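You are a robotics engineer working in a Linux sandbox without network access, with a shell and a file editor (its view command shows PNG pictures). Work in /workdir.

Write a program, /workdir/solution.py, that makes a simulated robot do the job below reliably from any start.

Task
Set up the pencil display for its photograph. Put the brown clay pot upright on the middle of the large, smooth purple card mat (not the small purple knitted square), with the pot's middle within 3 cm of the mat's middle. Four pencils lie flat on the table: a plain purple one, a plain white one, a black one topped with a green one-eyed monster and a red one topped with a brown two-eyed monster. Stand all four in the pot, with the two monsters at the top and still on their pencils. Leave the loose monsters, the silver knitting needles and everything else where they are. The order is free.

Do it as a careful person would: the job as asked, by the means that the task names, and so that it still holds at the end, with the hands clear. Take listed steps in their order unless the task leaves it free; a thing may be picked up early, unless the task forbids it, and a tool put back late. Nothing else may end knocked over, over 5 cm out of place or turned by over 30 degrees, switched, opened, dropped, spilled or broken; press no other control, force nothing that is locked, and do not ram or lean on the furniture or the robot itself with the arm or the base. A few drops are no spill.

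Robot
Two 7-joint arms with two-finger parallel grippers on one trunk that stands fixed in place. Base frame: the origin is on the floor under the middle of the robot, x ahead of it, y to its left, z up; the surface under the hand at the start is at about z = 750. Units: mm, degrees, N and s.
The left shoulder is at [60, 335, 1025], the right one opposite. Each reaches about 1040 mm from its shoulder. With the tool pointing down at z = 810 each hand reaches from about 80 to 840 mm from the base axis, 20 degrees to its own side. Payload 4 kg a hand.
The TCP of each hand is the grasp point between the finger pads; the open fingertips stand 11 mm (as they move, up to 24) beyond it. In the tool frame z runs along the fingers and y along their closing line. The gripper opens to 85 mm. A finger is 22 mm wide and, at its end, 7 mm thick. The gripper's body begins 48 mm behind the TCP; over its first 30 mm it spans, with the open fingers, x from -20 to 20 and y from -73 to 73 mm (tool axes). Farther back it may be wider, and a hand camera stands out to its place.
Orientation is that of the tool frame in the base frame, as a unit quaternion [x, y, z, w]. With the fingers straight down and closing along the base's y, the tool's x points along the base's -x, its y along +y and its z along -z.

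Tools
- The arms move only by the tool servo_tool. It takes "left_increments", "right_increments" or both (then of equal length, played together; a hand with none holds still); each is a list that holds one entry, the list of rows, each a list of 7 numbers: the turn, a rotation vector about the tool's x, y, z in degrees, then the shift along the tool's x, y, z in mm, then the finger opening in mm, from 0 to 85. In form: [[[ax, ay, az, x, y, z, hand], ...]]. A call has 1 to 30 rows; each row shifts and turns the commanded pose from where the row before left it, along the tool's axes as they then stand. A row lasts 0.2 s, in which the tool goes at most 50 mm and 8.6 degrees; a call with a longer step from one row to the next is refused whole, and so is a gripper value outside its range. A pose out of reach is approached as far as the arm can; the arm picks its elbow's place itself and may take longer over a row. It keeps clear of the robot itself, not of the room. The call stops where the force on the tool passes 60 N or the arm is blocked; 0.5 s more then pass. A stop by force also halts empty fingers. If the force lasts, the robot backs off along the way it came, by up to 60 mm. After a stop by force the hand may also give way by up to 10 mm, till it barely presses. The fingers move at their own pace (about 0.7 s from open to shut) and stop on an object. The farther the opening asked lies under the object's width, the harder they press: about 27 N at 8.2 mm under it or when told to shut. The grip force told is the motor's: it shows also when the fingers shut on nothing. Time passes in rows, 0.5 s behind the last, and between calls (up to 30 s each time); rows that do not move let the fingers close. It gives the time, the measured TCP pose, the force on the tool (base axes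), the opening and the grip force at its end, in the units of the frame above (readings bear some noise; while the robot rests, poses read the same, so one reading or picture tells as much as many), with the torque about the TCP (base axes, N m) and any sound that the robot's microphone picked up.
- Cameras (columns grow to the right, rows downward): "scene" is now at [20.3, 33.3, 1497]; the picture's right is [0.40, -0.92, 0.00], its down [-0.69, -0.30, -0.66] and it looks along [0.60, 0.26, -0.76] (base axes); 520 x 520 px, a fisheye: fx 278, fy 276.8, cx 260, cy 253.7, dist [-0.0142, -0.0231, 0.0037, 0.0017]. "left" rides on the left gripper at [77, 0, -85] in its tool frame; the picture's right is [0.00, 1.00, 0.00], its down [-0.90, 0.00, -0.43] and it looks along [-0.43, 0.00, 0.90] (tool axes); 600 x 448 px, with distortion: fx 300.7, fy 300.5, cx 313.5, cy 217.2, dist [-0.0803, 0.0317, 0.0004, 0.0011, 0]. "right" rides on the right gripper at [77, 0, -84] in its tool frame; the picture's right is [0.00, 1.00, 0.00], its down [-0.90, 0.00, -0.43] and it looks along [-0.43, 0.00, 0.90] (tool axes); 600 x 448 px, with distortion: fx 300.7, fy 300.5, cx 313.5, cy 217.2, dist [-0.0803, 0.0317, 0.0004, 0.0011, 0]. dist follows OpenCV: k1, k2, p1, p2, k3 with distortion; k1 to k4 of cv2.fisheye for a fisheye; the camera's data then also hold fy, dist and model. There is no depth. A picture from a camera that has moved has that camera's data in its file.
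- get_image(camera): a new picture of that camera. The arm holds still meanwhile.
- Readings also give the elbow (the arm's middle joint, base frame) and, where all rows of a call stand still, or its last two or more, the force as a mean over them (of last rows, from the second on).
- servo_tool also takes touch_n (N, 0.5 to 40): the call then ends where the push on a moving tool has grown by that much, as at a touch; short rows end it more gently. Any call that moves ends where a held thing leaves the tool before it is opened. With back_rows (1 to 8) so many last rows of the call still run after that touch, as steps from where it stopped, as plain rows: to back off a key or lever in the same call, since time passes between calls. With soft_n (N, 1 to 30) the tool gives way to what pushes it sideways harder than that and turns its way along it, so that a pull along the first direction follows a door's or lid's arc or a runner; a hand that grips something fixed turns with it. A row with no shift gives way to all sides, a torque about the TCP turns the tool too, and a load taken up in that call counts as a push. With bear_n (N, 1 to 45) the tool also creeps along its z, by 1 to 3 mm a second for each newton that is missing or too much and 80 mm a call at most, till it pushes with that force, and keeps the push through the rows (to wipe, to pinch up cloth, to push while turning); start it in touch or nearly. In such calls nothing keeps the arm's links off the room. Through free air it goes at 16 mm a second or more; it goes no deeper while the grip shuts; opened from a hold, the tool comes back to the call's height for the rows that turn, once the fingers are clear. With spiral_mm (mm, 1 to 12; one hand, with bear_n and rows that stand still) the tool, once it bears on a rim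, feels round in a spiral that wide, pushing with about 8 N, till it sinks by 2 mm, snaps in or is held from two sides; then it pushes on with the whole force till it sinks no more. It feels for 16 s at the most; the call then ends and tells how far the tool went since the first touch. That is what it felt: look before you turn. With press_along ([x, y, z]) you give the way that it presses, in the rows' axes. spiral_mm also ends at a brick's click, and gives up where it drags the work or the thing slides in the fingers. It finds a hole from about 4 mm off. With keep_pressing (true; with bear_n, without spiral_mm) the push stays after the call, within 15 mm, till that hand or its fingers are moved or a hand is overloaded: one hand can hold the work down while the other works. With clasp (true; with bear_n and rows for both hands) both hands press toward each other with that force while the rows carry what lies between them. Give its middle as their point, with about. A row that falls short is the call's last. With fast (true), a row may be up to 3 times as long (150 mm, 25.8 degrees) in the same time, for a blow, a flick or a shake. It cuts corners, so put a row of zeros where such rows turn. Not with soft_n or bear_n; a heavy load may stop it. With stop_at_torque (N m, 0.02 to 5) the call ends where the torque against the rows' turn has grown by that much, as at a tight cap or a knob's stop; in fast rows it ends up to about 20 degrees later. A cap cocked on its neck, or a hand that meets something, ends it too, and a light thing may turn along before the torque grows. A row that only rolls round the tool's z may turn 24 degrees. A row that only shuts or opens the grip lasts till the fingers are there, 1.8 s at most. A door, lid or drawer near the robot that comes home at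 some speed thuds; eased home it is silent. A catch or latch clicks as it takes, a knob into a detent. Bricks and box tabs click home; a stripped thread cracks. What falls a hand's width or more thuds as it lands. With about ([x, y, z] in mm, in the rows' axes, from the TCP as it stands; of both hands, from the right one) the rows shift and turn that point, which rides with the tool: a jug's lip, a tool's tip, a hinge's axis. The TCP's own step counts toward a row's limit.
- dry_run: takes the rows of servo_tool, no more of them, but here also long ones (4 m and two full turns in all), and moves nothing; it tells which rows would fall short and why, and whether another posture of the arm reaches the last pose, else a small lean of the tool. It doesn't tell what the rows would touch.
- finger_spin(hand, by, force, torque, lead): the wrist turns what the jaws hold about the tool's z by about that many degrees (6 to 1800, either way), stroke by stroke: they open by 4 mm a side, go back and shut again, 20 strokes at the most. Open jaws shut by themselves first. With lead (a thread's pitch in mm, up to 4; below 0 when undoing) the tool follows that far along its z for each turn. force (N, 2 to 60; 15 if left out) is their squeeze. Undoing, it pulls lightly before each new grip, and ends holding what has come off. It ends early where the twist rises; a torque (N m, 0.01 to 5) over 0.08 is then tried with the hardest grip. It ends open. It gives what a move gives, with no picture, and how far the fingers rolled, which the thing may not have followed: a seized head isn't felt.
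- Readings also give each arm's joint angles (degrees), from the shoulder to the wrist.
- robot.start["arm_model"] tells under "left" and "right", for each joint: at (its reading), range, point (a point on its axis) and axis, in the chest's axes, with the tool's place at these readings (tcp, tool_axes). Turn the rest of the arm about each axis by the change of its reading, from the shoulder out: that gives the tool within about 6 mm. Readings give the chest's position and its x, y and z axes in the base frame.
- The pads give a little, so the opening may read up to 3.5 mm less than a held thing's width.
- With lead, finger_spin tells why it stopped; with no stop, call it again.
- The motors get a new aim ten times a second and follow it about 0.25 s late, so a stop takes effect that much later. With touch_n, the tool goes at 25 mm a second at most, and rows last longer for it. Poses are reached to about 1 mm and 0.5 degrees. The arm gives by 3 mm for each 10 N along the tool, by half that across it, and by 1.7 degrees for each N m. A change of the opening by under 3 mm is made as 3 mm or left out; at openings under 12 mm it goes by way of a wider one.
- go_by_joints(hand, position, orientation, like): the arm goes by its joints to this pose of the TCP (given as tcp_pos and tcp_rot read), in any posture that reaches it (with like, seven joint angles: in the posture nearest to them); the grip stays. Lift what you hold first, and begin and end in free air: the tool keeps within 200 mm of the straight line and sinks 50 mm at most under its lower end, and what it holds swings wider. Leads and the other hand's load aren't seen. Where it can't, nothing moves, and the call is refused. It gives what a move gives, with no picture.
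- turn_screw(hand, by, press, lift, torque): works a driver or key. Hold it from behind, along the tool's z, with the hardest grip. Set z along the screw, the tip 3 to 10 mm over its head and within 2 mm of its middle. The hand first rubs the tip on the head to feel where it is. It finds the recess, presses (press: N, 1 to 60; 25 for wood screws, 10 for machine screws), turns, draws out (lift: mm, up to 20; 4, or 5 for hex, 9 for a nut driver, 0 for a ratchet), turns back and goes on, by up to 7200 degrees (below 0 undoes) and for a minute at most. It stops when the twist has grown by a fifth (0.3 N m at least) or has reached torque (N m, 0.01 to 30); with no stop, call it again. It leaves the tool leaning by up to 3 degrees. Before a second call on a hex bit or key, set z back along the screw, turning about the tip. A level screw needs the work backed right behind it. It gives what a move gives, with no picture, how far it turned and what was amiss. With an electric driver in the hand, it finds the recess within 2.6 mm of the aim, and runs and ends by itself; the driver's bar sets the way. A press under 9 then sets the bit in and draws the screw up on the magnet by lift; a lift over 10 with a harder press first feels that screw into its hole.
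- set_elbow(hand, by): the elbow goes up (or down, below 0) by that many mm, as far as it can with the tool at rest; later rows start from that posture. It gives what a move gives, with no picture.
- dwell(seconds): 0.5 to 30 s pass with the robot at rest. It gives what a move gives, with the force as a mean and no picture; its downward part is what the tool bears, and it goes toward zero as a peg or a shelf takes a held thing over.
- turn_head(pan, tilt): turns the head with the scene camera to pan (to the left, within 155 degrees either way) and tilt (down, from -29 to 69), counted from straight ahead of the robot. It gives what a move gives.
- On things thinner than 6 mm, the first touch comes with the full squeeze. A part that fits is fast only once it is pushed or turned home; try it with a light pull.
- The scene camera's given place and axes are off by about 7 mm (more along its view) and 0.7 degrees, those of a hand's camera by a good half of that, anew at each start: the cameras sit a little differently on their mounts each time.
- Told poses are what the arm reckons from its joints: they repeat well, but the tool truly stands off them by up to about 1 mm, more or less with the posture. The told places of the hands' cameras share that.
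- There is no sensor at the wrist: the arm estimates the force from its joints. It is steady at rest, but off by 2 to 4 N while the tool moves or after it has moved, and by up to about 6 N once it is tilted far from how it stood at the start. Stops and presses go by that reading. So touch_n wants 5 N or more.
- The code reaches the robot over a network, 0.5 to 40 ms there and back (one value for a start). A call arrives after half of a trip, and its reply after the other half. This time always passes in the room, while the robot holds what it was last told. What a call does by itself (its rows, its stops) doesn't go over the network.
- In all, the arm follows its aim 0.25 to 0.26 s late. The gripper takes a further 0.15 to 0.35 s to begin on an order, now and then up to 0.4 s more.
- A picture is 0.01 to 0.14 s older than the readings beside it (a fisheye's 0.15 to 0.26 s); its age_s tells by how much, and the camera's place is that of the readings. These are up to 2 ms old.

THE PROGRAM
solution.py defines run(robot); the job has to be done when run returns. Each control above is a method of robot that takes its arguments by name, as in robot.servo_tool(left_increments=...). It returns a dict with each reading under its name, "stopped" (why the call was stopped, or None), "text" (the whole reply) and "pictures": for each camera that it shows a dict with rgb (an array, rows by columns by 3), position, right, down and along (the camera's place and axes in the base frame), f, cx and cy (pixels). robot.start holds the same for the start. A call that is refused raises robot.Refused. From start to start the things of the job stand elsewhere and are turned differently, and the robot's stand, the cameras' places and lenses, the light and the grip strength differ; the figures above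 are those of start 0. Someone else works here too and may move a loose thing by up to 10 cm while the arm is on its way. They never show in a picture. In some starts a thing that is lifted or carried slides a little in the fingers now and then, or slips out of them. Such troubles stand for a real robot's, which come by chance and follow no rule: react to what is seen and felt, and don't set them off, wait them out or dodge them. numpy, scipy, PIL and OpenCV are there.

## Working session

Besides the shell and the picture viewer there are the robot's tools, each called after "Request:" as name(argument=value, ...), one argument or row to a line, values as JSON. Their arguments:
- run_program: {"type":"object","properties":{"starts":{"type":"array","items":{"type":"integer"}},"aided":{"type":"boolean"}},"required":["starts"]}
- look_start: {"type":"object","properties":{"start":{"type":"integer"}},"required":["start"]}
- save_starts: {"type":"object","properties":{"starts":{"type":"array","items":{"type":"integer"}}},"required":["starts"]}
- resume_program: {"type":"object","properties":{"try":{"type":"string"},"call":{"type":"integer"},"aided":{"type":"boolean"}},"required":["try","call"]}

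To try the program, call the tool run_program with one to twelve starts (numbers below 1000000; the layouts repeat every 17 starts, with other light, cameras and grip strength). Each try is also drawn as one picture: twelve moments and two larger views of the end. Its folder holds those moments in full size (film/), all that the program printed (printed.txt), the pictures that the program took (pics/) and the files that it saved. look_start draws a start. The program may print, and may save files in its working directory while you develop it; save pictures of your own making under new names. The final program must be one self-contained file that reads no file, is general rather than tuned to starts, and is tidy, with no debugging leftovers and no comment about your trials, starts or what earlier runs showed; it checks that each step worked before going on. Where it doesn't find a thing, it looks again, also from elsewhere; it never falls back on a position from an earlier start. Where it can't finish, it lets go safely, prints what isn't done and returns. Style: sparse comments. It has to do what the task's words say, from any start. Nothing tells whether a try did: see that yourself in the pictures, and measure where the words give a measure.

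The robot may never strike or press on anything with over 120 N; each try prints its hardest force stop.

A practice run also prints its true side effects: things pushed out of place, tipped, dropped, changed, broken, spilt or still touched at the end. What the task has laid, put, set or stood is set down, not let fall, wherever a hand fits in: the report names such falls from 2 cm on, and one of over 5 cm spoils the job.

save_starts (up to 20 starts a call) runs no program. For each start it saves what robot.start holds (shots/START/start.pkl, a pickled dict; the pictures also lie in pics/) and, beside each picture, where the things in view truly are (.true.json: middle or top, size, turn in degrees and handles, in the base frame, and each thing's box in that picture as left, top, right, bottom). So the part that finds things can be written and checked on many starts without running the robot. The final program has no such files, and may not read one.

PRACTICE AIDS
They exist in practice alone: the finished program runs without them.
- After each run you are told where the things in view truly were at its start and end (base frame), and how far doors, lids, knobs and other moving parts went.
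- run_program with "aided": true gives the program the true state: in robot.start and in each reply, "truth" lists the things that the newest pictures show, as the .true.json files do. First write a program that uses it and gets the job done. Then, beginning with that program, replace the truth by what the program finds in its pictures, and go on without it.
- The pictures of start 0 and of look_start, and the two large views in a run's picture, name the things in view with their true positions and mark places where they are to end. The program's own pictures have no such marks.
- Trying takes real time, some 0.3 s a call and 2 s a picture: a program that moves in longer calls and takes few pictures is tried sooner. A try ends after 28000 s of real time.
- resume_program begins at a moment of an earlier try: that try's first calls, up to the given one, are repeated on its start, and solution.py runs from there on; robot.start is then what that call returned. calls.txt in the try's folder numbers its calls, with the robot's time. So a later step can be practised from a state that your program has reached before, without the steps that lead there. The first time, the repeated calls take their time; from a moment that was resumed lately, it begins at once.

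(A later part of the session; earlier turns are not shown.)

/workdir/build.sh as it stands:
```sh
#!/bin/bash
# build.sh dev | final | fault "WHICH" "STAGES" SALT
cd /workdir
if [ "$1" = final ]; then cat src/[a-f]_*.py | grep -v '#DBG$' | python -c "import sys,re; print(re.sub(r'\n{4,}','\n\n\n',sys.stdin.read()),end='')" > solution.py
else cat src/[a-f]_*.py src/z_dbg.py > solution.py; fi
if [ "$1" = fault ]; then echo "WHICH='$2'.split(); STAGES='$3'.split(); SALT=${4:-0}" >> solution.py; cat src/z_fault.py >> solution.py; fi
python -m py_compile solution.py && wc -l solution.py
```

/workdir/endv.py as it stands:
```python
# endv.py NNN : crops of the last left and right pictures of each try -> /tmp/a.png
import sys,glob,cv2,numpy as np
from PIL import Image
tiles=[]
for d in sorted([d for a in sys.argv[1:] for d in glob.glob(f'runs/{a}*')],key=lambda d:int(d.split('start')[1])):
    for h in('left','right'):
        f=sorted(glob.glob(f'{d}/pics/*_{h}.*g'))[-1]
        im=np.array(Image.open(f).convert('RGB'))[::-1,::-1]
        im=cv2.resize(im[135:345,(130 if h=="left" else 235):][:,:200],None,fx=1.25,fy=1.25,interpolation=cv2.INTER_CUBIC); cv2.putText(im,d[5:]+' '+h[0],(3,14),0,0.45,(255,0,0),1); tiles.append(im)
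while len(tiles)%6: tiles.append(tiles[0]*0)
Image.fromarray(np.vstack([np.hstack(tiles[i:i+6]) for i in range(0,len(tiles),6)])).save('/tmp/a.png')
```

Request:
run_program(
  starts=[63,64,66,67,68,69,70,71,72,73],
  aided=true,
)

```text
start 63: the program ran to its end; ended at 320 s after 188 calls; force stops 0; side effects: none; picture: runs/021_start63/film.png
truly, at the start (base frame, mm): clay pot middle [613.0, 7.0, 783.0], turned 139.0 degrees; display mat middle [836.0, 0.0, 751.0], turned -90.0 degrees; blunt pencil middle [520.0, 115.0, 754.0], turned -90.0 degrees; clay pot top [613.0, 7.0, 755.0], turned 139.0 degrees; blunt pencil middle [440.0, -140.0, 754.0], turned -90.0 degrees; pencil middle [413.0, 36.0, 761.0], turned -14.0 degrees; pencil middle [309.0, -25.0, 759.0], turned -92.0 degrees; row counter button middle [560.0, 235.0, 774.0], slid to -0.0 (shut 0.0, open 4.0); yarn oddment middle [520.0, 300.0, 766.0], turned -90.0 degrees; row counter middle [570.0, 235.0, 761.0], turned -90.0 degrees; knitting mill crank middle [590.0, 431.0, 918.0], turned to 0.0 degrees (shut 0.0, open 360.0); yarn oddment middle [580.0, 312.0, 766.0], turned -40.0 degrees; yarn oddment middle [640.0, 300.0, 766.0], turned 10.0 degrees; yarn strand middle [634.0, 145.0, 751.0]; three-eyed monster topper middle [538.0, -211.0, 771.0], turned -76.0 degrees; one-eyed monster topper middle [403.0, -26.0, 765.0], turned -14.0 degrees
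truly, at the end (base frame, mm): clay pot middle [836.0, 6.0, 784.0], turned 132.0 degrees; display mat middle [836.0, 0.0, 751.0], turned -90.0 degrees; blunt pencil middle [851.0, 24.0, 822.0], turned 164.0 degrees; clay pot top [836.0, 6.0, 756.0], turned 132.0 degrees; blunt pencil middle [859.0, 17.0, 824.0], turned -115.0 degrees; pencil middle [848.0, -10.0, 815.0], turned -26.0 degrees; pencil middle [837.0, 31.0, 823.0], turned 52.0 degrees; knitting mill crank middle [590.0, 431.0, 918.0], turned to 0.0 degrees (shut 0.0, open 360.0); needle ring middle [590.0, 545.0, 901.0], turned to 0.0 degrees (shut 0.0, open 360.0); yarn oddment middle [520.0, 300.0, 766.0], turned -90.0 degrees; eyeless monster topper middle [535.0, -309.0, 766.0], turned -98.0 degrees; yarn oddment middle [580.0, 312.0, 766.0], turned -40.0 degrees; knitted square middle [526.0, -434.0, 753.0], its own corners [[487.0, -381.0, 754.0], [494.0, -481.0, 753.0], [563.0, -487.0, 753.0], [556.0, -387.0, 753.0]], 100% lying open; three-eyed monster topper middle [538.0, -211.0, 771.0], turned -76.0 degrees; row counter middle [570.0, 235.0, 761.0], turned -90.0 degrees; eyeless monster topper middle [629.0, -305.0, 766.0], turned -80.0 degrees
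truly, parts that move: row counter button slides from 0 (shut) to 4 (open) mm: -0 at the start, -0 to -0 on the way, -0 at the end; knitting mill crank turns from 0 (shut) to 360 (open) degrees: 0 at the start, 0 to 0 on the way, 0 at the end; needle ring turns from 0 (shut) to 360 (open) degrees: 0 at the start, 0 to 0 on the way, 0 at the end
The display is set up.

start 64: the program ran to its end; ended at 313 s after 179 calls; force stops 0; side effects: none; picture: runs/021_start64/film.png
truly, at the start (base frame, mm): clay pot middle [542.0, -69.0, 783.0], turned 137.0 degrees; display mat middle [836.0, 0.0, 751.0], turned -90.0 degrees; blunt pencil middle [520.0, 115.0, 754.0], turned -90.0 degrees; clay pot top [542.0, -69.0, 755.0], turned 137.0 degrees; blunt pencil middle [440.0, -140.0, 754.0], turned -90.0 degrees; pencil middle [413.0, 36.0, 761.0], turned -14.0 degrees; pencil middle [309.0, -25.0, 759.0], turned -92.0 degrees; row counter button middle [560.0, 235.0, 774.0], slid to -0.0 (shut 0.0, open 4.0); row counter middle [570.0, 235.0, 761.0], turned -90.0 degrees; yarn oddment middle [520.0, 300.0, 766.0], turned -90.0 degrees; knitting mill crank middle [590.0, 431.0, 918.0], turned to 0.0 degrees (shut 0.0, open 360.0); three-eyed monster topper middle [538.0, -211.0, 771.0], turned -76.0 degrees; yarn oddment middle [580.0, 312.0, 766.0], turned -40.0 degrees; yarn oddment middle [640.0, 300.0, 766.0], turned 10.0 degrees; eyeless monster topper middle [535.0, -309.0, 766.0], turned -98.0 degrees; yarn strand middle [634.0, 145.0, 751.0]
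truly, at the end (base frame, mm): clay pot middle [840.0, 3.0, 784.0], turned 138.0 degrees; display mat middle [836.0, 0.0, 751.0], turned -90.0 degrees; blunt pencil middle [854.0, 22.0, 821.0], turned 168.0 degrees; clay pot top [840.0, 3.0, 756.0], turned 138.0 degrees; blunt pencil middle [865.0, 4.0, 825.0], turned 150.0 degrees; pencil middle [840.0, -14.0, 812.0], turned -24.0 degrees; pencil middle [837.0, 28.0, 823.0], turned 132.0 degrees; knitting mill crank middle [590.0, 431.0, 918.0], turned to 0.0 degrees (shut 0.0, open 360.0); needle ring middle [590.0, 545.0, 901.0], turned to 0.0 degrees (shut 0.0, open 360.0); yarn oddment middle [520.0, 300.0, 766.0], turned -90.0 degrees; eyeless monster topper middle [535.0, -309.0, 766.0], turned -98.0 degrees; yarn oddment middle [580.0, 312.0, 766.0], turned -40.0 degrees; knitted square middle [526.0, -434.0, 753.0], its own corners [[487.0, -381.0, 754.0], [494.0, -482.0, 753.0], [563.0, -487.0, 753.0], [556.0, -387.0, 753.0]], 100% lying open; three-eyed monster topper middle [538.0, -211.0, 771.0], turned -76.0 degrees; row counter middle [570.0, 235.0, 761.0], turned -90.0 degrees; eyeless monster topper middle [629.0, -306.0, 766.0], turned -80.0 degrees
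truly, parts that move: row counter button slides from 0 (shut) to 4 (open) mm: -0 at the start, -0 to -0 on the way, -0 at the end; knitting mill crank turns from 0 (shut) to 360 (open) degrees: 0 at the start, 0 to 0 on the way, 0 at the end; needle ring turns from 0 (shut) to 360 (open) degrees: 0 at the start, 0 to 0 on the way, 0 at the end
The display is set up.

start 66: the program ran to its end; ended at 314 s after 178 calls; force stops 0; side effects: none; picture: runs/021_start66/film.png
truly, at the start (base frame, mm): clay pot middle [600.0, -157.0, 783.0], turned 97.0 degrees; display mat middle [836.0, -50.0, 751.0], turned -90.0 degrees; blunt pencil middle [520.0, 65.0, 754.0], turned -90.0 degrees; clay pot top [600.0, -157.0, 755.0], turned 97.0 degrees; blunt pencil middle [440.0, -190.0, 754.0], turned -90.0 degrees; pencil middle [413.0, -14.0, 761.0], turned -14.0 degrees; pencil middle [309.0, -75.0, 759.0], turned -92.0 degrees; row counter button middle [560.0, 185.0, 774.0], slid to -0.0 (shut 0.0, open 4.0); row counter middle [570.0, 185.0, 761.0], turned -90.0 degrees; eyeless monster topper middle [535.0, -359.0, 766.0], turned -98.0 degrees; yarn oddment middle [520.0, 250.0, 766.0], turned -90.0 degrees; three-eyed monster topper middle [538.0, -261.0, 771.0], turned -76.0 degrees; knitting mill crank middle [590.0, 381.0, 918.0], turned to 0.0 degrees (shut 0.0, open 360.0); one-eyed monster topper middle [403.0, -76.0, 765.0], turned -14.0 degrees; yarn oddment middle [580.0, 262.0, 766.0], turned -40.0 degrees; yarn strand middle [634.0, 95.0, 751.0]
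truly, at the end (base frame, mm): clay pot middle [837.0, -48.0, 784.0], turned 97.0 degrees; display mat middle [836.0, -50.0, 751.0], turned -90.0 degrees; blunt pencil middle [844.0, -25.0, 822.0], turned 132.0 degrees; clay pot top [837.0, -48.0, 756.0], turned 97.0 degrees; blunt pencil middle [854.0, -27.0, 827.0], turned -125.0 degrees; pencil middle [847.0, -64.0, 813.0], turned -15.0 degrees; pencil middle [826.0, -26.0, 822.0], turned 129.0 degrees; counter reset button middle [513.0, 474.0, 913.0], slid to -0.0 (shut 0.0, open 4.0); knitting mill crank middle [590.0, 381.0, 918.0], turned to 0.0 degrees (shut 0.0, open 360.0); needle ring middle [590.0, 495.0, 901.0], turned to 0.0 degrees (shut 0.0, open 360.0); eyeless monster topper middle [535.0, -359.0, 766.0], turned -98.0 degrees; yarn oddment middle [520.0, 250.0, 766.0], turned -90.0 degrees; three-eyed monster topper middle [538.0, -261.0, 771.0], turned -76.0 degrees; yarn oddment middle [580.0, 262.0, 766.0], turned -40.0 degrees; knitted square middle [526.0, -484.0, 753.0], its own corners [[487.0, -431.0, 754.0], [494.0, -532.0, 753.0], [563.0, -537.0, 753.0], [556.0, -437.0, 753.0]], 100% lying open; eyeless monster topper middle [629.0, -356.0, 766.0], turned -80.0 degrees
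truly, parts that move: row counter button slides from 0 (shut) to 4 (open) mm: -0 at the start, -0 to -0 on the way, -0 at the end; knitting mill crank turns from 0 (shut) to 360 (open) degrees: 0 at the start, 0 to 0 on the way, 0 at the end; counter reset button slides from 0 (shut) to 4 (open) mm: -0 at the start, -0 to -0 on the way, -0 at the end; needle ring turns from 0 (shut) to 360 (open) degrees: 0 at the start, 0 to 0 on the way, 0 at the end
The display is set up.

start 67: the program ran to its end; ended at 313 s after 179 calls; force stops 0; side effects: none; picture: runs/021_start67/film.png
truly, at the start (base frame, mm): clay pot middle [562.0, -119.0, 783.0], turned -27.0 degrees; display mat middle [836.0, 0.0, 751.0], turned -90.0 degrees; blunt pencil middle [520.0, 115.0, 754.0], turned -90.0 degrees; clay pot top [562.0, -119.0, 755.0], turned -27.0 degrees; blunt pencil middle [440.0, -140.0, 754.0], turned -90.0 degrees; pencil middle [413.0, 36.0, 761.0], turned -14.0 degrees; pencil middle [309.0, -25.0, 759.0], turned -92.0 degrees; row counter button middle [560.0, 235.0, 774.0], slid to -0.0 (shut 0.0, open 4.0); row counter middle [570.0, 235.0, 761.0], turned -90.0 degrees; yarn oddment middle [520.0, 300.0, 766.0], turned -90.0 degrees; three-eyed monster topper middle [538.0, -211.0, 771.0], turned -76.0 degrees; yarn strand middle [634.0, 145.0, 751.0]; yarn oddment middle [580.0, 312.0, 766.0], turned -40.0 degrees; knitting mill crank middle [590.0, 431.0, 918.0], turned to 0.0 degrees (shut 0.0, open 360.0); yarn oddment middle [640.0, 300.0, 766.0], turned 10.0 degrees; eyeless monster topper middle [535.0, -309.0, 766.0], turned -98.0 degrees
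truly, at the end (base frame, mm): clay pot middle [838.0, 1.0, 784.0], turned -27.0 degrees; display mat middle [836.0, 0.0, 751.0], turned -90.0 degrees; blunt pencil middle [843.0, 24.0, 824.0], turned 133.0 degrees; clay pot top [838.0, 1.0, 756.0], turned -27.0 degrees; blunt pencil middle [852.0, 22.0, 824.0], turned -108.0 degrees; pencil middle [849.0, -13.0, 812.0], turned -5.0 degrees; pencil middle [831.0, 21.0, 824.0], turned 138.0 degrees; knitting mill crank middle [590.0, 431.0, 918.0], turned to 0.0 degrees (shut 0.0, open 360.0); needle ring middle [590.0, 545.0, 901.0], turned to 0.0 degrees (shut 0.0, open 360.0); yarn oddment middle [520.0, 300.0, 766.0], turned -90.0 degrees; eyeless monster topper middle [535.0, -309.0, 766.0], turned -98.0 degrees; yarn oddment middle [580.0, 312.0, 766.0], turned -40.0 degrees; knitted square middle [526.0, -434.0, 753.0], its own corners [[487.0, -381.0, 754.0], [494.0, -482.0, 753.0], [563.0, -487.0, 753.0], [556.0, -387.0, 753.0]], 100% lying open; three-eyed monster topper middle [538.0, -211.0, 771.0], turned -76.0 degrees; row counter middle [570.0, 235.0, 761.0], turned -90.0 degrees; eyeless monster topper middle [629.0, -306.0, 766.0], turned -80.0 degrees
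truly, parts that move: row counter button slides from 0 (shut) to 4 (open) mm: -0 at the start, -0 to -0 on the way, -0 at the end; knitting mill crank turns from 0 (shut) to 360 (open) degrees: 0 at the start, 0 to 0 on the way, 0 at the end; needle ring turns from 0 (shut) to 360 (open) degrees: 0 at the start, 0 to 0 on the way, 0 at the end; counter reset button slides from 0 (shut) to 4 (open) mm: -0 at the start, -0 to -0 on the way, -0 at the end
The display is set up.

start 68: the program ran to its end; ended at 313 s after 177 calls; force stops 0; side effects: none; picture: runs/021_start68/film.png
truly, at the start (base frame, mm): clay pot middle [573.0, -104.0, 783.0], turned -60.0 degrees; display mat middle [836.0, 0.0, 751.0], turned -90.0 degrees; blunt pencil middle [520.0, 115.0, 754.0], turned -90.0 degrees; clay pot top [573.0, -104.0, 755.0], turned -60.0 degrees; blunt pencil middle [440.0, -140.0, 754.0], turned -90.0 degrees; pencil middle [413.0, 36.0, 761.0], turned -14.0 degrees; pencil middle [309.0, -25.0, 759.0], turned -92.0 degrees; three-eyed monster topper middle [538.0, -211.0, 771.0], turned -76.0 degrees; row counter button middle [560.0, 235.0, 774.0], slid to -0.0 (shut 0.0, open 4.0); eyeless monster topper middle [535.0, -309.0, 766.0], turned -98.0 degrees; row counter middle [570.0, 235.0, 761.0], turned -90.0 degrees; shaggy monster topper middle [638.0, -235.0, 773.0], turned -110.0 degrees; yarn oddment middle [520.0, 300.0, 766.0], turned -90.0 degrees; eyeless monster topper middle [629.0, -306.0, 766.0], turned -80.0 degrees; yarn strand middle [634.0, 145.0, 751.0]; yarn oddment middle [580.0, 312.0, 766.0], turned -40.0 degrees
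truly, at the end (base frame, mm): clay pot middle [835.0, -1.0, 784.0], turned -60.0 degrees; display mat middle [836.0, 0.0, 751.0], turned -90.0 degrees; blunt pencil middle [842.0, 22.0, 824.0], turned 75.0 degrees; clay pot top [835.0, -1.0, 756.0], turned -60.0 degrees; blunt pencil middle [851.0, 19.0, 824.0], turned -111.0 degrees; pencil middle [847.0, -14.0, 812.0], turned -12.0 degrees; pencil middle [823.0, 20.0, 822.0], turned 110.0 degrees; knitting mill crank middle [590.0, 431.0, 918.0], turned to 0.0 degrees (shut 0.0, open 360.0); needle ring middle [590.0, 545.0, 901.0], turned to 0.0 degrees (shut 0.0, open 360.0); yarn oddment middle [520.0, 300.0, 766.0], turned -90.0 degrees; eyeless monster topper middle [535.0, -309.0, 766.0], turned -98.0 degrees; yarn oddment middle [580.0, 312.0, 766.0], turned -40.0 degrees; knitted square middle [526.0, -434.0, 753.0], its own corners [[487.0, -381.0, 754.0], [494.0, -482.0, 753.0], [563.0, -487.0, 753.0], [556.0, -387.0, 753.0]], 100% lying open; three-eyed monster topper middle [538.0, -211.0, 771.0], turned -76.0 degrees; row counter middle [570.0, 235.0, 761.0], turned -90.0 degrees; eyeless monster topper middle [629.0, -306.0, 766.0], turned -80.0 degrees
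truly, parts that move: row counter button slides from 0 (shut) to 4 (open) mm: -0 at the start, -0 to -0 on the way, -0 at the end; knitting mill crank turns from 0 (shut) to 360 (open) degrees: 0 at the start, 0 to 0 on the way, 0 at the end; needle ring turns from 0 (shut) to 360 (open) degrees: 0 at the start, 0 to 0 on the way, 0 at the end
The display is set up.

start 69: the program ran to its end; ended at 319 s after 180 calls; force stops 0; side effects: none; picture: runs/021_start69/film.png
truly, at the start (base frame, mm): clay pot middle [627.0, 57.0, 783.0], turned -46.0 degrees; display mat middle [836.0, 50.0, 751.0], turned -90.0 degrees; blunt pencil middle [520.0, 165.0, 754.0], turned -90.0 degrees; clay pot top [627.0, 57.0, 755.0], turned -46.0 degrees; blunt pencil middle [440.0, -90.0, 754.0], turned -90.0 degrees; pencil middle [413.0, 86.0, 761.0], turned -14.0 degrees; pencil middle [309.0, 25.0, 759.0], turned -92.0 degrees; three-eyed monster topper middle [538.0, -161.0, 771.0], turned -76.0 degrees; shaggy monster topper middle [638.0, -185.0, 773.0], turned -110.0 degrees; eyeless monster topper middle [535.0, -259.0, 766.0], turned -98.0 degrees; knitting mill crank middle [590.0, 481.0, 918.0], turned to 0.0 degrees (shut 0.0, open 360.0); row counter button middle [560.0, 285.0, 774.0], slid to -0.0 (shut 0.0, open 4.0); eyeless monster topper middle [629.0, -256.0, 766.0], turned -80.0 degrees; yarn oddment middle [520.0, 350.0, 766.0], turned -90.0 degrees; row counter middle [570.0, 285.0, 761.0], turned -90.0 degrees; one-eyed monster topper middle [403.0, 24.0, 765.0], turned -14.0 degrees
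truly, at the end (base frame, mm): clay pot middle [840.0, 50.0, 784.0], turned -46.0 degrees; display mat middle [836.0, 50.0, 751.0], turned -90.0 degrees; blunt pencil middle [853.0, 71.0, 824.0], turned 113.0 degrees; clay pot top [840.0, 50.0, 756.0], turned -46.0 degrees; blunt pencil middle [860.0, 66.0, 824.0], turned -131.0 degrees; pencil middle [854.0, 38.0, 813.0], turned 15.0 degrees; pencil middle [836.0, 75.0, 823.0], turned 145.0 degrees; knitting mill crank middle [590.0, 481.0, 918.0], turned to 0.0 degrees (shut 0.0, open 360.0); yarn oddment middle [520.0, 350.0, 766.0], turned -90.0 degrees; eyeless monster topper middle [535.0, -259.0, 766.0], turned -98.0 degrees; knitted square middle [526.0, -384.0, 753.0], its own corners [[487.0, -331.0, 754.0], [494.0, -432.0, 753.0], [563.0, -437.0, 753.0], [556.0, -337.0, 753.0]], 100% lying open; needle ring middle [590.0, 595.0, 901.0], turned to 0.0 degrees (shut 0.0, open 360.0); yarn oddment middle [580.0, 362.0, 766.0], turned -40.0 degrees; row counter middle [570.0, 285.0, 761.0], turned -90.0 degrees; knitted eye middle [510.0, -485.0, 764.0], turned -90.0 degrees; knitted eye middle [550.0, -485.0, 764.0], turned 60.0 degrees
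truly, parts that move: knitting mill crank turns from 0 (shut) to 360 (open) degrees: 0 at the start, 0 to 0 on the way, 0 at the end; row counter button slides from 0 (shut) to 4 (open) mm: -0 at the start, -0 to -0 on the way, -0 at the end; needle ring turns from 0 (shut) to 360 (open) degrees: 0 at the start, 0 to 0 on the way, 0 at the end
The display is set up.

start 70: the program ran to its end; ended at 319 s after 186 calls; force stops 0; side effects: none; picture: runs/021_start70/film.png
truly, at the start (base frame, mm): clay pot middle [543.0, -56.0, 783.0], turned 98.0 degrees; display mat middle [836.0, 50.0, 751.0], turned -90.0 degrees; blunt pencil middle [520.0, 165.0, 754.0], turned -90.0 degrees; clay pot top [543.0, -56.0, 755.0], turned 98.0 degrees; blunt pencil middle [440.0, -90.0, 754.0], turned -90.0 degrees; pencil middle [413.0, 86.0, 761.0], turned -14.0 degrees; pencil middle [309.0, 25.0, 759.0], turned -92.0 degrees; row counter button middle [560.0, 285.0, 774.0], slid to -0.0 (shut 0.0, open 4.0); row counter middle [570.0, 285.0, 761.0], turned -90.0 degrees; yarn oddment middle [520.0, 350.0, 766.0], turned -90.0 degrees; eyeless monster topper middle [535.0, -259.0, 766.0], turned -98.0 degrees; three-eyed monster topper middle [538.0, -161.0, 771.0], turned -76.0 degrees; yarn strand middle [634.0, 195.0, 751.0]; yarn oddment middle [580.0, 362.0, 766.0], turned -40.0 degrees; yarn oddment middle [640.0, 350.0, 766.0], turned 10.0 degrees; knitting mill crank middle [590.0, 481.0, 918.0], turned to 0.0 degrees (shut 0.0, open 360.0)
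truly, at the end (base frame, mm): clay pot middle [832.0, 49.0, 784.0], turned 97.0 degrees; display mat middle [836.0, 50.0, 751.0], turned -90.0 degrees; blunt pencil middle [842.0, 71.0, 822.0], turned 126.0 degrees; clay pot top [832.0, 49.0, 756.0], turned 97.0 degrees; blunt pencil middle [846.0, 65.0, 825.0], turned -128.0 degrees; pencil middle [846.0, 35.0, 815.0], turned -8.0 degrees; pencil middle [829.0, 74.0, 822.0], turned 126.0 degrees; knitting mill crank middle [590.0, 481.0, 918.0], turned to 0.0 degrees (shut 0.0, open 360.0); yarn oddment middle [520.0, 350.0, 766.0], turned -90.0 degrees; eyeless monster topper middle [535.0, -259.0, 766.0], turned -98.0 degrees; knitted square middle [526.0, -384.0, 753.0], its own corners [[487.0, -331.0, 754.0], [494.0, -432.0, 753.0], [563.0, -437.0, 753.0], [556.0, -337.0, 753.0]], 100% lying open; needle ring middle [590.0, 595.0, 901.0], turned to 0.0 degrees (shut 0.0, open 360.0); yarn oddment middle [580.0, 362.0, 766.0], turned -40.0 degrees; row counter middle [570.0, 285.0, 761.0], turned -90.0 degrees; knitted eye middle [510.0, -485.0, 764.0], turned -90.0 degrees; knitted eye middle [550.0, -485.0, 764.0], turned 60.0 degrees
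truly, parts that move: row counter button slides from 0 (shut) to 4 (open) mm: -0 at the start, -0 to -0 on the way, -0 at the end; knitting mill crank turns from 0 (shut) to 360 (open) degrees: 0 at the start, 0 to 0 on the way, 0 at the end; needle ring turns from 0 (shut) to 360 (open) degrees: 0 at the start, 0 to 0 on the way, 0 at the end; counter reset button slides from 0 (shut) to 4 (open) mm: -0 at the start, -0 to -0 on the way, -0 at the end
The display is set up.

start 71: the program ran to its end; ended at 327 s after 186 calls; force stops 0; side effects: none; picture: runs/021_start71/film.png
truly, at the start (base frame, mm): clay pot middle [692.0, -107.0, 783.0], turned 175.0 degrees; display mat middle [886.0, -50.0, 751.0], turned -90.0 degrees; blunt pencil middle [570.0, 65.0, 754.0], turned -90.0 degrees; clay pot top [692.0, -107.0, 755.0], turned 175.0 degrees; blunt pencil middle [490.0, -190.0, 754.0], turned -90.0 degrees; pencil middle [463.0, -14.0, 761.0], turned -14.0 degrees; pencil middle [359.0, -75.0, 759.0], turned -92.0 degrees; eyeless monster topper middle [585.0, -359.0, 766.0], turned -98.0 degrees; row counter button middle [610.0, 185.0, 774.0], slid to -0.0 (shut 0.0, open 4.0); yarn oddment middle [570.0, 250.0, 766.0], turned -90.0 degrees; three-eyed monster topper middle [588.0, -261.0, 771.0], turned -76.0 degrees; knitting mill crank middle [640.0, 381.0, 918.0], turned to 0.0 degrees (shut 0.0, open 360.0); row counter middle [620.0, 185.0, 761.0], turned -90.0 degrees; yarn oddment middle [630.0, 262.0, 766.0], turned -40.0 degrees; eyeless monster topper middle [679.0, -356.0, 766.0], turned -80.0 degrees; knitted square middle [576.0, -484.0, 753.0], its own corners [[537.0, -431.0, 754.0], [544.0, -532.0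, 753.0], [613.0, -537.0, 753.0], [606.0, -437.0, 753.0]], 100% lying open
truly, at the end (base frame, mm): clay pot middle [884.0, -51.0, 784.0], turned 173.0 degrees; display mat middle [886.0, -50.0, 751.0], turned -90.0 degrees; blunt pencil middle [899.0, -33.0, 822.0], turned -129.0 degrees; clay pot top [884.0, -51.0, 756.0], turned 173.0 degrees; pencil middle [893.0, -67.0, 813.0], turned -29.0 degrees; pencil middle [881.0, -26.0, 823.0], turned 142.0 degrees; knitting mill crank middle [640.0, 381.0, 918.0], turned to 0.0 degrees (shut 0.0, open 360.0); needle ring middle [640.0, 495.0, 901.0], turned to 0.0 degrees (shut 0.0, open 360.0); eyeless monster topper middle [585.0, -359.0, 766.0], turned -98.0 degrees; yarn oddment middle [570.0, 250.0, 766.0], turned -90.0 degrees; three-eyed monster topper middle [588.0, -261.0, 771.0], turned -76.0 degrees; yarn oddment middle [630.0, 262.0, 766.0], turned -40.0 degrees; knitted square middle [576.0, -484.0, 753.0], its own corners [[537.0, -431.0, 754.0], [544.0, -532.0, 753.0], [613.0, -537.0, 753.0], [606.0, -437.0, 753.0]], 100% lying open; eyeless monster topper middle [679.0, -356.0, 766.0], turned -80.0 degrees; row counter middle [620.0, 185.0, 761.0], turned -90.0 degrees; shaggy monster topper middle [688.0, -285.0, 773.0], turned -110.0 degrees
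truly, parts that move: row counter button slides from 0 (shut) to 4 (open) mm: -0 at the start, -0 to -0 on the way, -0 at the end; knitting mill crank turns from 0 (shut) to 360 (open) degrees: 0 at the start, 0 to 0 on the way, 0 at the end; needle ring turns from 0 (shut) to 360 (open) degrees: 0 at the start, 0 to 0 on the way, 0 at the end; counter reset button slides from 0 (shut) to 4 (open) mm: -0 at the start, -0 to -0 on the way, -0 at the end
The display is set up.

start 72: the program ran to its end; ended at 334 s after 185 calls; force stops 0; side effects: none; picture: runs/021_start72/film.png
truly, at the start (base frame, mm): clay pot middle [702.0, -98.0, 783.0], turned -158.0 degrees; display mat middle [886.0, 0.0, 751.0], turned -90.0 degrees; blunt pencil middle [570.0, 115.0, 754.0], turned -90.0 degrees; clay pot top [702.0, -98.0, 755.0], turned -158.0 degrees; blunt pencil middle [490.0, -140.0, 754.0], turned -90.0 degrees; pencil middle [463.0, 36.0, 761.0], turned -14.0 degrees; pencil middle [359.0, -25.0, 759.0], turned -92.0 degrees; row counter button middle [610.0, 235.0, 774.0], slid to -0.0 (shut 0.0, open 4.0); three-eyed monster topper middle [588.0, -211.0, 771.0], turned -76.0 degrees; row counter middle [620.0, 235.0, 761.0], turned -90.0 degrees; yarn oddment middle [570.0, 300.0, 766.0], turned -90.0 degrees; knitting mill crank middle [640.0, 431.0, 918.0], turned to 0.0 degrees (shut 0.0, open 360.0); eyeless monster topper middle [585.0, -309.0, 766.0], turned -98.0 degrees; yarn oddment middle [630.0, 312.0, 766.0], turned -40.0 degrees; yarn strand middle [684.0, 145.0, 751.0]; one-eyed monster topper middle [453.0, -26.0, 765.0], turned -14.0 degrees
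truly, at the end (base frame, mm): clay pot middle [888.0, 0.0, 784.0], turned -158.0 degrees; display mat middle [886.0, 0.0, 751.0], turned -90.0 degrees; blunt pencil middle [898.0, 22.0, 823.0], turned 125.0 degrees; clay pot top [888.0, 0.0, 756.0], turned -158.0 degrees; blunt pencil middle [907.0, 19.0, 824.0], turned -127.0 degrees; pencil middle [900.0, -14.0, 813.0], turned 52.0 degrees; pencil middle [884.0, 25.0, 823.0], turned 147.0 degrees; knitting mill crank middle [640.0, 431.0, 918.0], turned to 0.0 degrees (shut 0.0, open 360.0); needle ring middle [640.0, 545.0, 901.0], turned to 0.0 degrees (shut 0.0, open 360.0); yarn oddment middle [570.0, 300.0, 766.0], turned -90.0 degrees; eyeless monster topper middle [585.0, -309.0, 766.0], turned -98.0 degrees; knitted square middle [576.0, -434.0, 753.0], its own corners [[537.0, -381.0, 754.0], [544.0, -482.0, 753.0], [613.0, -487.0, 753.0], [606.0, -387.0, 753.0]], 100% lying open; three-eyed monster topper middle [588.0, -211.0, 771.0], turned -76.0 degrees; yarn oddment middle [630.0, 312.0, 766.0], turned -40.0 degrees; row counter middle [620.0, 235.0, 761.0], turned -90.0 degrees; knitted eye middle [560.0, -535.0, 764.0], turned -90.0 degrees
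truly, parts that move: row counter button slides from 0 (shut) to 4 (open) mm: -0 at the start, -0 to -0 on the way, -0 at the end; knitting mill crank turns from 0 (shut) to 360 (open) degrees: 0 at the start, 0 to 0 on the way, 0 at the end; needle ring turns from 0 (shut) to 360 (open) degrees: 0 at the start, 0 to 0 on the way, 0 at the end; counter reset button slides from 0 (shut) to 4 (open) mm: -0 at the start, -0 to -0 on the way, -0 at the end
Looking again: the white pencil is no longer where it was
The display is set up.

start 73: the program ran to its end; ended at 313 s after 180 calls; force stops 0; side effects: none; picture: runs/021_start73/film.png
truly, at the start (base frame, mm): clay pot middle [547.0, -150.0, 783.0], turned -78.0 degrees; display mat middle [836.0, -50.0, 751.0], turned -90.0 degrees; blunt pencil middle [520.0, 65.0, 754.0], turned -90.0 degrees; clay pot top [547.0, -150.0, 755.0], turned -78.0 degrees; blunt pencil middle [440.0, -190.0, 754.0], turned -90.0 degrees; pencil middle [413.0, -14.0, 761.0], turned -14.0 degrees; pencil middle [309.0, -75.0, 759.0], turned -92.0 degrees; row counter button middle [560.0, 185.0, 774.0], slid to -0.0 (shut 0.0, open 4.0); row counter middle [570.0, 185.0, 761.0], turned -90.0 degrees; yarn strand middle [634.0, 95.0, 751.0]; yarn oddment middle [520.0, 250.0, 766.0], turned -90.0 degrees; yarn oddment middle [580.0, 262.0, 766.0], turned -40.0 degrees; yarn oddment middle [640.0, 250.0, 766.0], turned 10.0 degrees; knitting mill crank middle [590.0, 381.0, 918.0], turned to 0.0 degrees (shut 0.0, open 360.0); one-eyed monster topper middle [403.0, -76.0, 765.0], turned -14.0 degrees; three-eyed monster topper middle [538.0, -261.0, 771.0], turned -76.0 degrees
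truly, at the end (base frame, mm): clay pot middle [838.0, -47.0, 784.0], turned -78.0 degrees; display mat middle [836.0, -50.0, 751.0], turned -90.0 degrees; blunt pencil middle [843.0, -24.0, 822.0], turned -99.0 degrees; clay pot top [838.0, -47.0, 756.0], turned -78.0 degrees; blunt pencil middle [852.0, -26.0, 824.0], turned -116.0 degrees; pencil middle [847.0, -63.0, 812.0], turned -11.0 degrees; pencil middle [829.0, -24.0, 823.0], turned 158.0 degrees; knitting mill crank middle [590.0, 381.0, 918.0], turned to 0.0 degrees (shut 0.0, open 360.0); needle ring middle [590.0, 495.0, 901.0], turned to 0.0 degrees (shut 0.0, open 360.0); eyeless monster topper middle [535.0, -359.0, 766.0], turned -98.0 degrees; yarn oddment middle [520.0, 250.0, 766.0], turned -90.0 degrees; three-eyed monster topper middle [538.0, -261.0, 771.0], turned -76.0 degrees; yarn oddment middle [580.0, 262.0, 766.0], turned -40.0 degrees; knitted square middle [526.0, -484.0, 753.0], its own corners [[487.0, -431.0, 754.0], [494.0, -532.0, 753.0], [563.0, -537.0, 753.0], [556.0, -437.0, 753.0]], 100% lying open; eyeless monster topper middle [629.0, -356.0, 766.0], turned -80.0 degrees; shaggy monster topper middle [638.0, -285.0, 773.0], turned -110.0 degrees
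truly, parts that move: row counter button slides from 0 (shut) to 4 (open) mm: -0 at the start, -0 to -0 on the way, -0 at the end; knitting mill crank turns from 0 (shut) to 360 (open) degrees: 0 at the start, 0 to 0 on the way, 0 at the end; needle ring turns from 0 (shut) to 360 (open) degrees: 0 at the start, 0 to 0 on the way, 0 at the end; counter reset button slides from 0 (shut) to 4 (open) mm: -0 at the start, -0 to -0 on the way, -0 at the end
The display is set up.
```

```bash
cd /workdir && python sm.py 021; python endv.py 021
```

```text
021_start63    t320  we:26/36/z824 pe:50/30/z822 bk:-53/29/z815 rd:88/32/z823 | 182:slip red [-98.6   0.  -20.5] [0.9 0.  0.3] True
021_start64    t313  we:2/32/z825 pe:54/31/z821 bk:-90/35/z812 rd:97/32/z823 | 
021_start66    t314  we:51/29/z827 pe:73/30/z822 bk:-58/34/z813 rd:117/34/z822 | 
021_start67    t313  we:56/33/z824 pe:78/27/z824 bk:-52/35/z812 rd:109/32/z824 | 
021_start68    t312  we:51/33/z824 pe:73/27/z824 bk:-47/34/z812 rd:120/34/z822 | 
021_start69    t319  we:39/33/z824 pe:58/27/z824 bk:-41/34/z813 rd:99/35/z823 | 
021_start70    t320  we:49/31/z825 pe:66/30/z822 bk:-45/31/z815 rd:97/34/z822 | 
021_start71    t327  we:29/34/z824 pe:50/29/z822 bk:-61/33/z813 rd:97/35/z823 | 138:slip black [-86.3   0.   -7.9] [1.  0.  0.3] True
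021_start72    t334  we:45/32/z824 pe:66/29/z823 bk:-49/34/z813 rd:99/34/z823 | 42:MOVE white [ 490 -140  754]>[ 444 -178  754] | 44:MOVE white [ 444 -178  754]>[ 429 -190  754] | 45:white pencil is no longer where it was
021_start73    t313  we:56/33/z824 pe:78/29/z822 bk:-61/34/z812 rd:111/35/z823 | 
```

View /tmp/a.png

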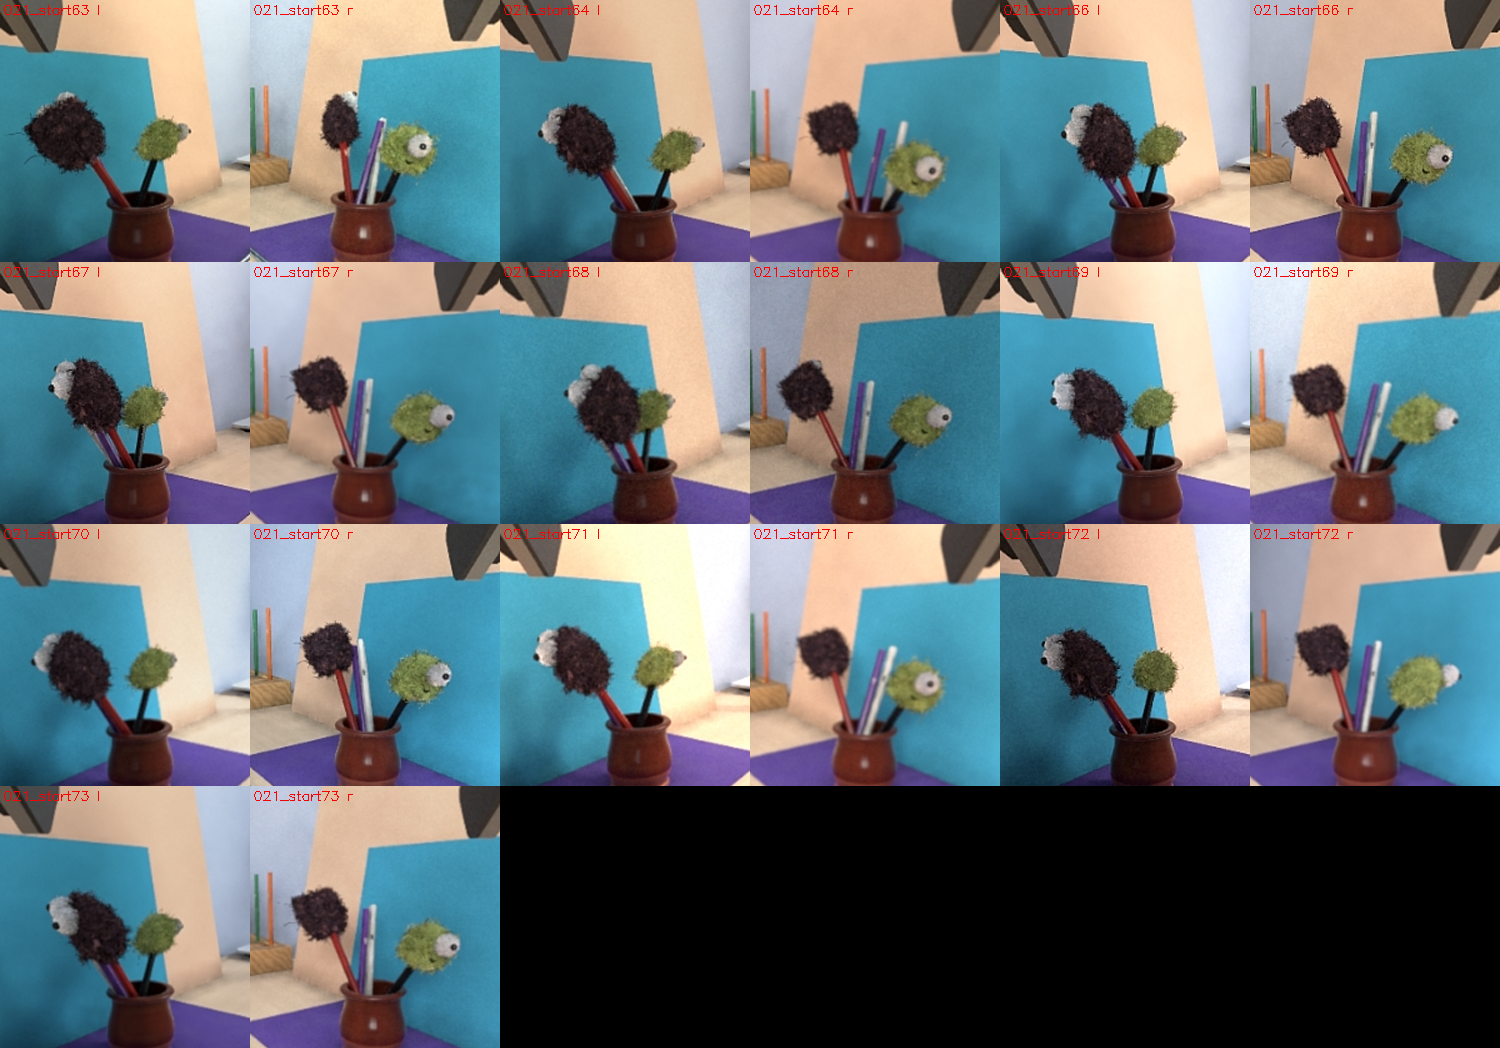

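```bash
cd /workdir && ./build.sh final && python lint.py && grep -n "truth\|open(\|pickle\|#" solution.py; md5sum solution.py; cp solution.py bak/final_v7.py
```

```text
1290 solution.py
unused def run
log 0 DBG 0 long 0
e1a57305850423a3384c823002b2217a  solution.py
```

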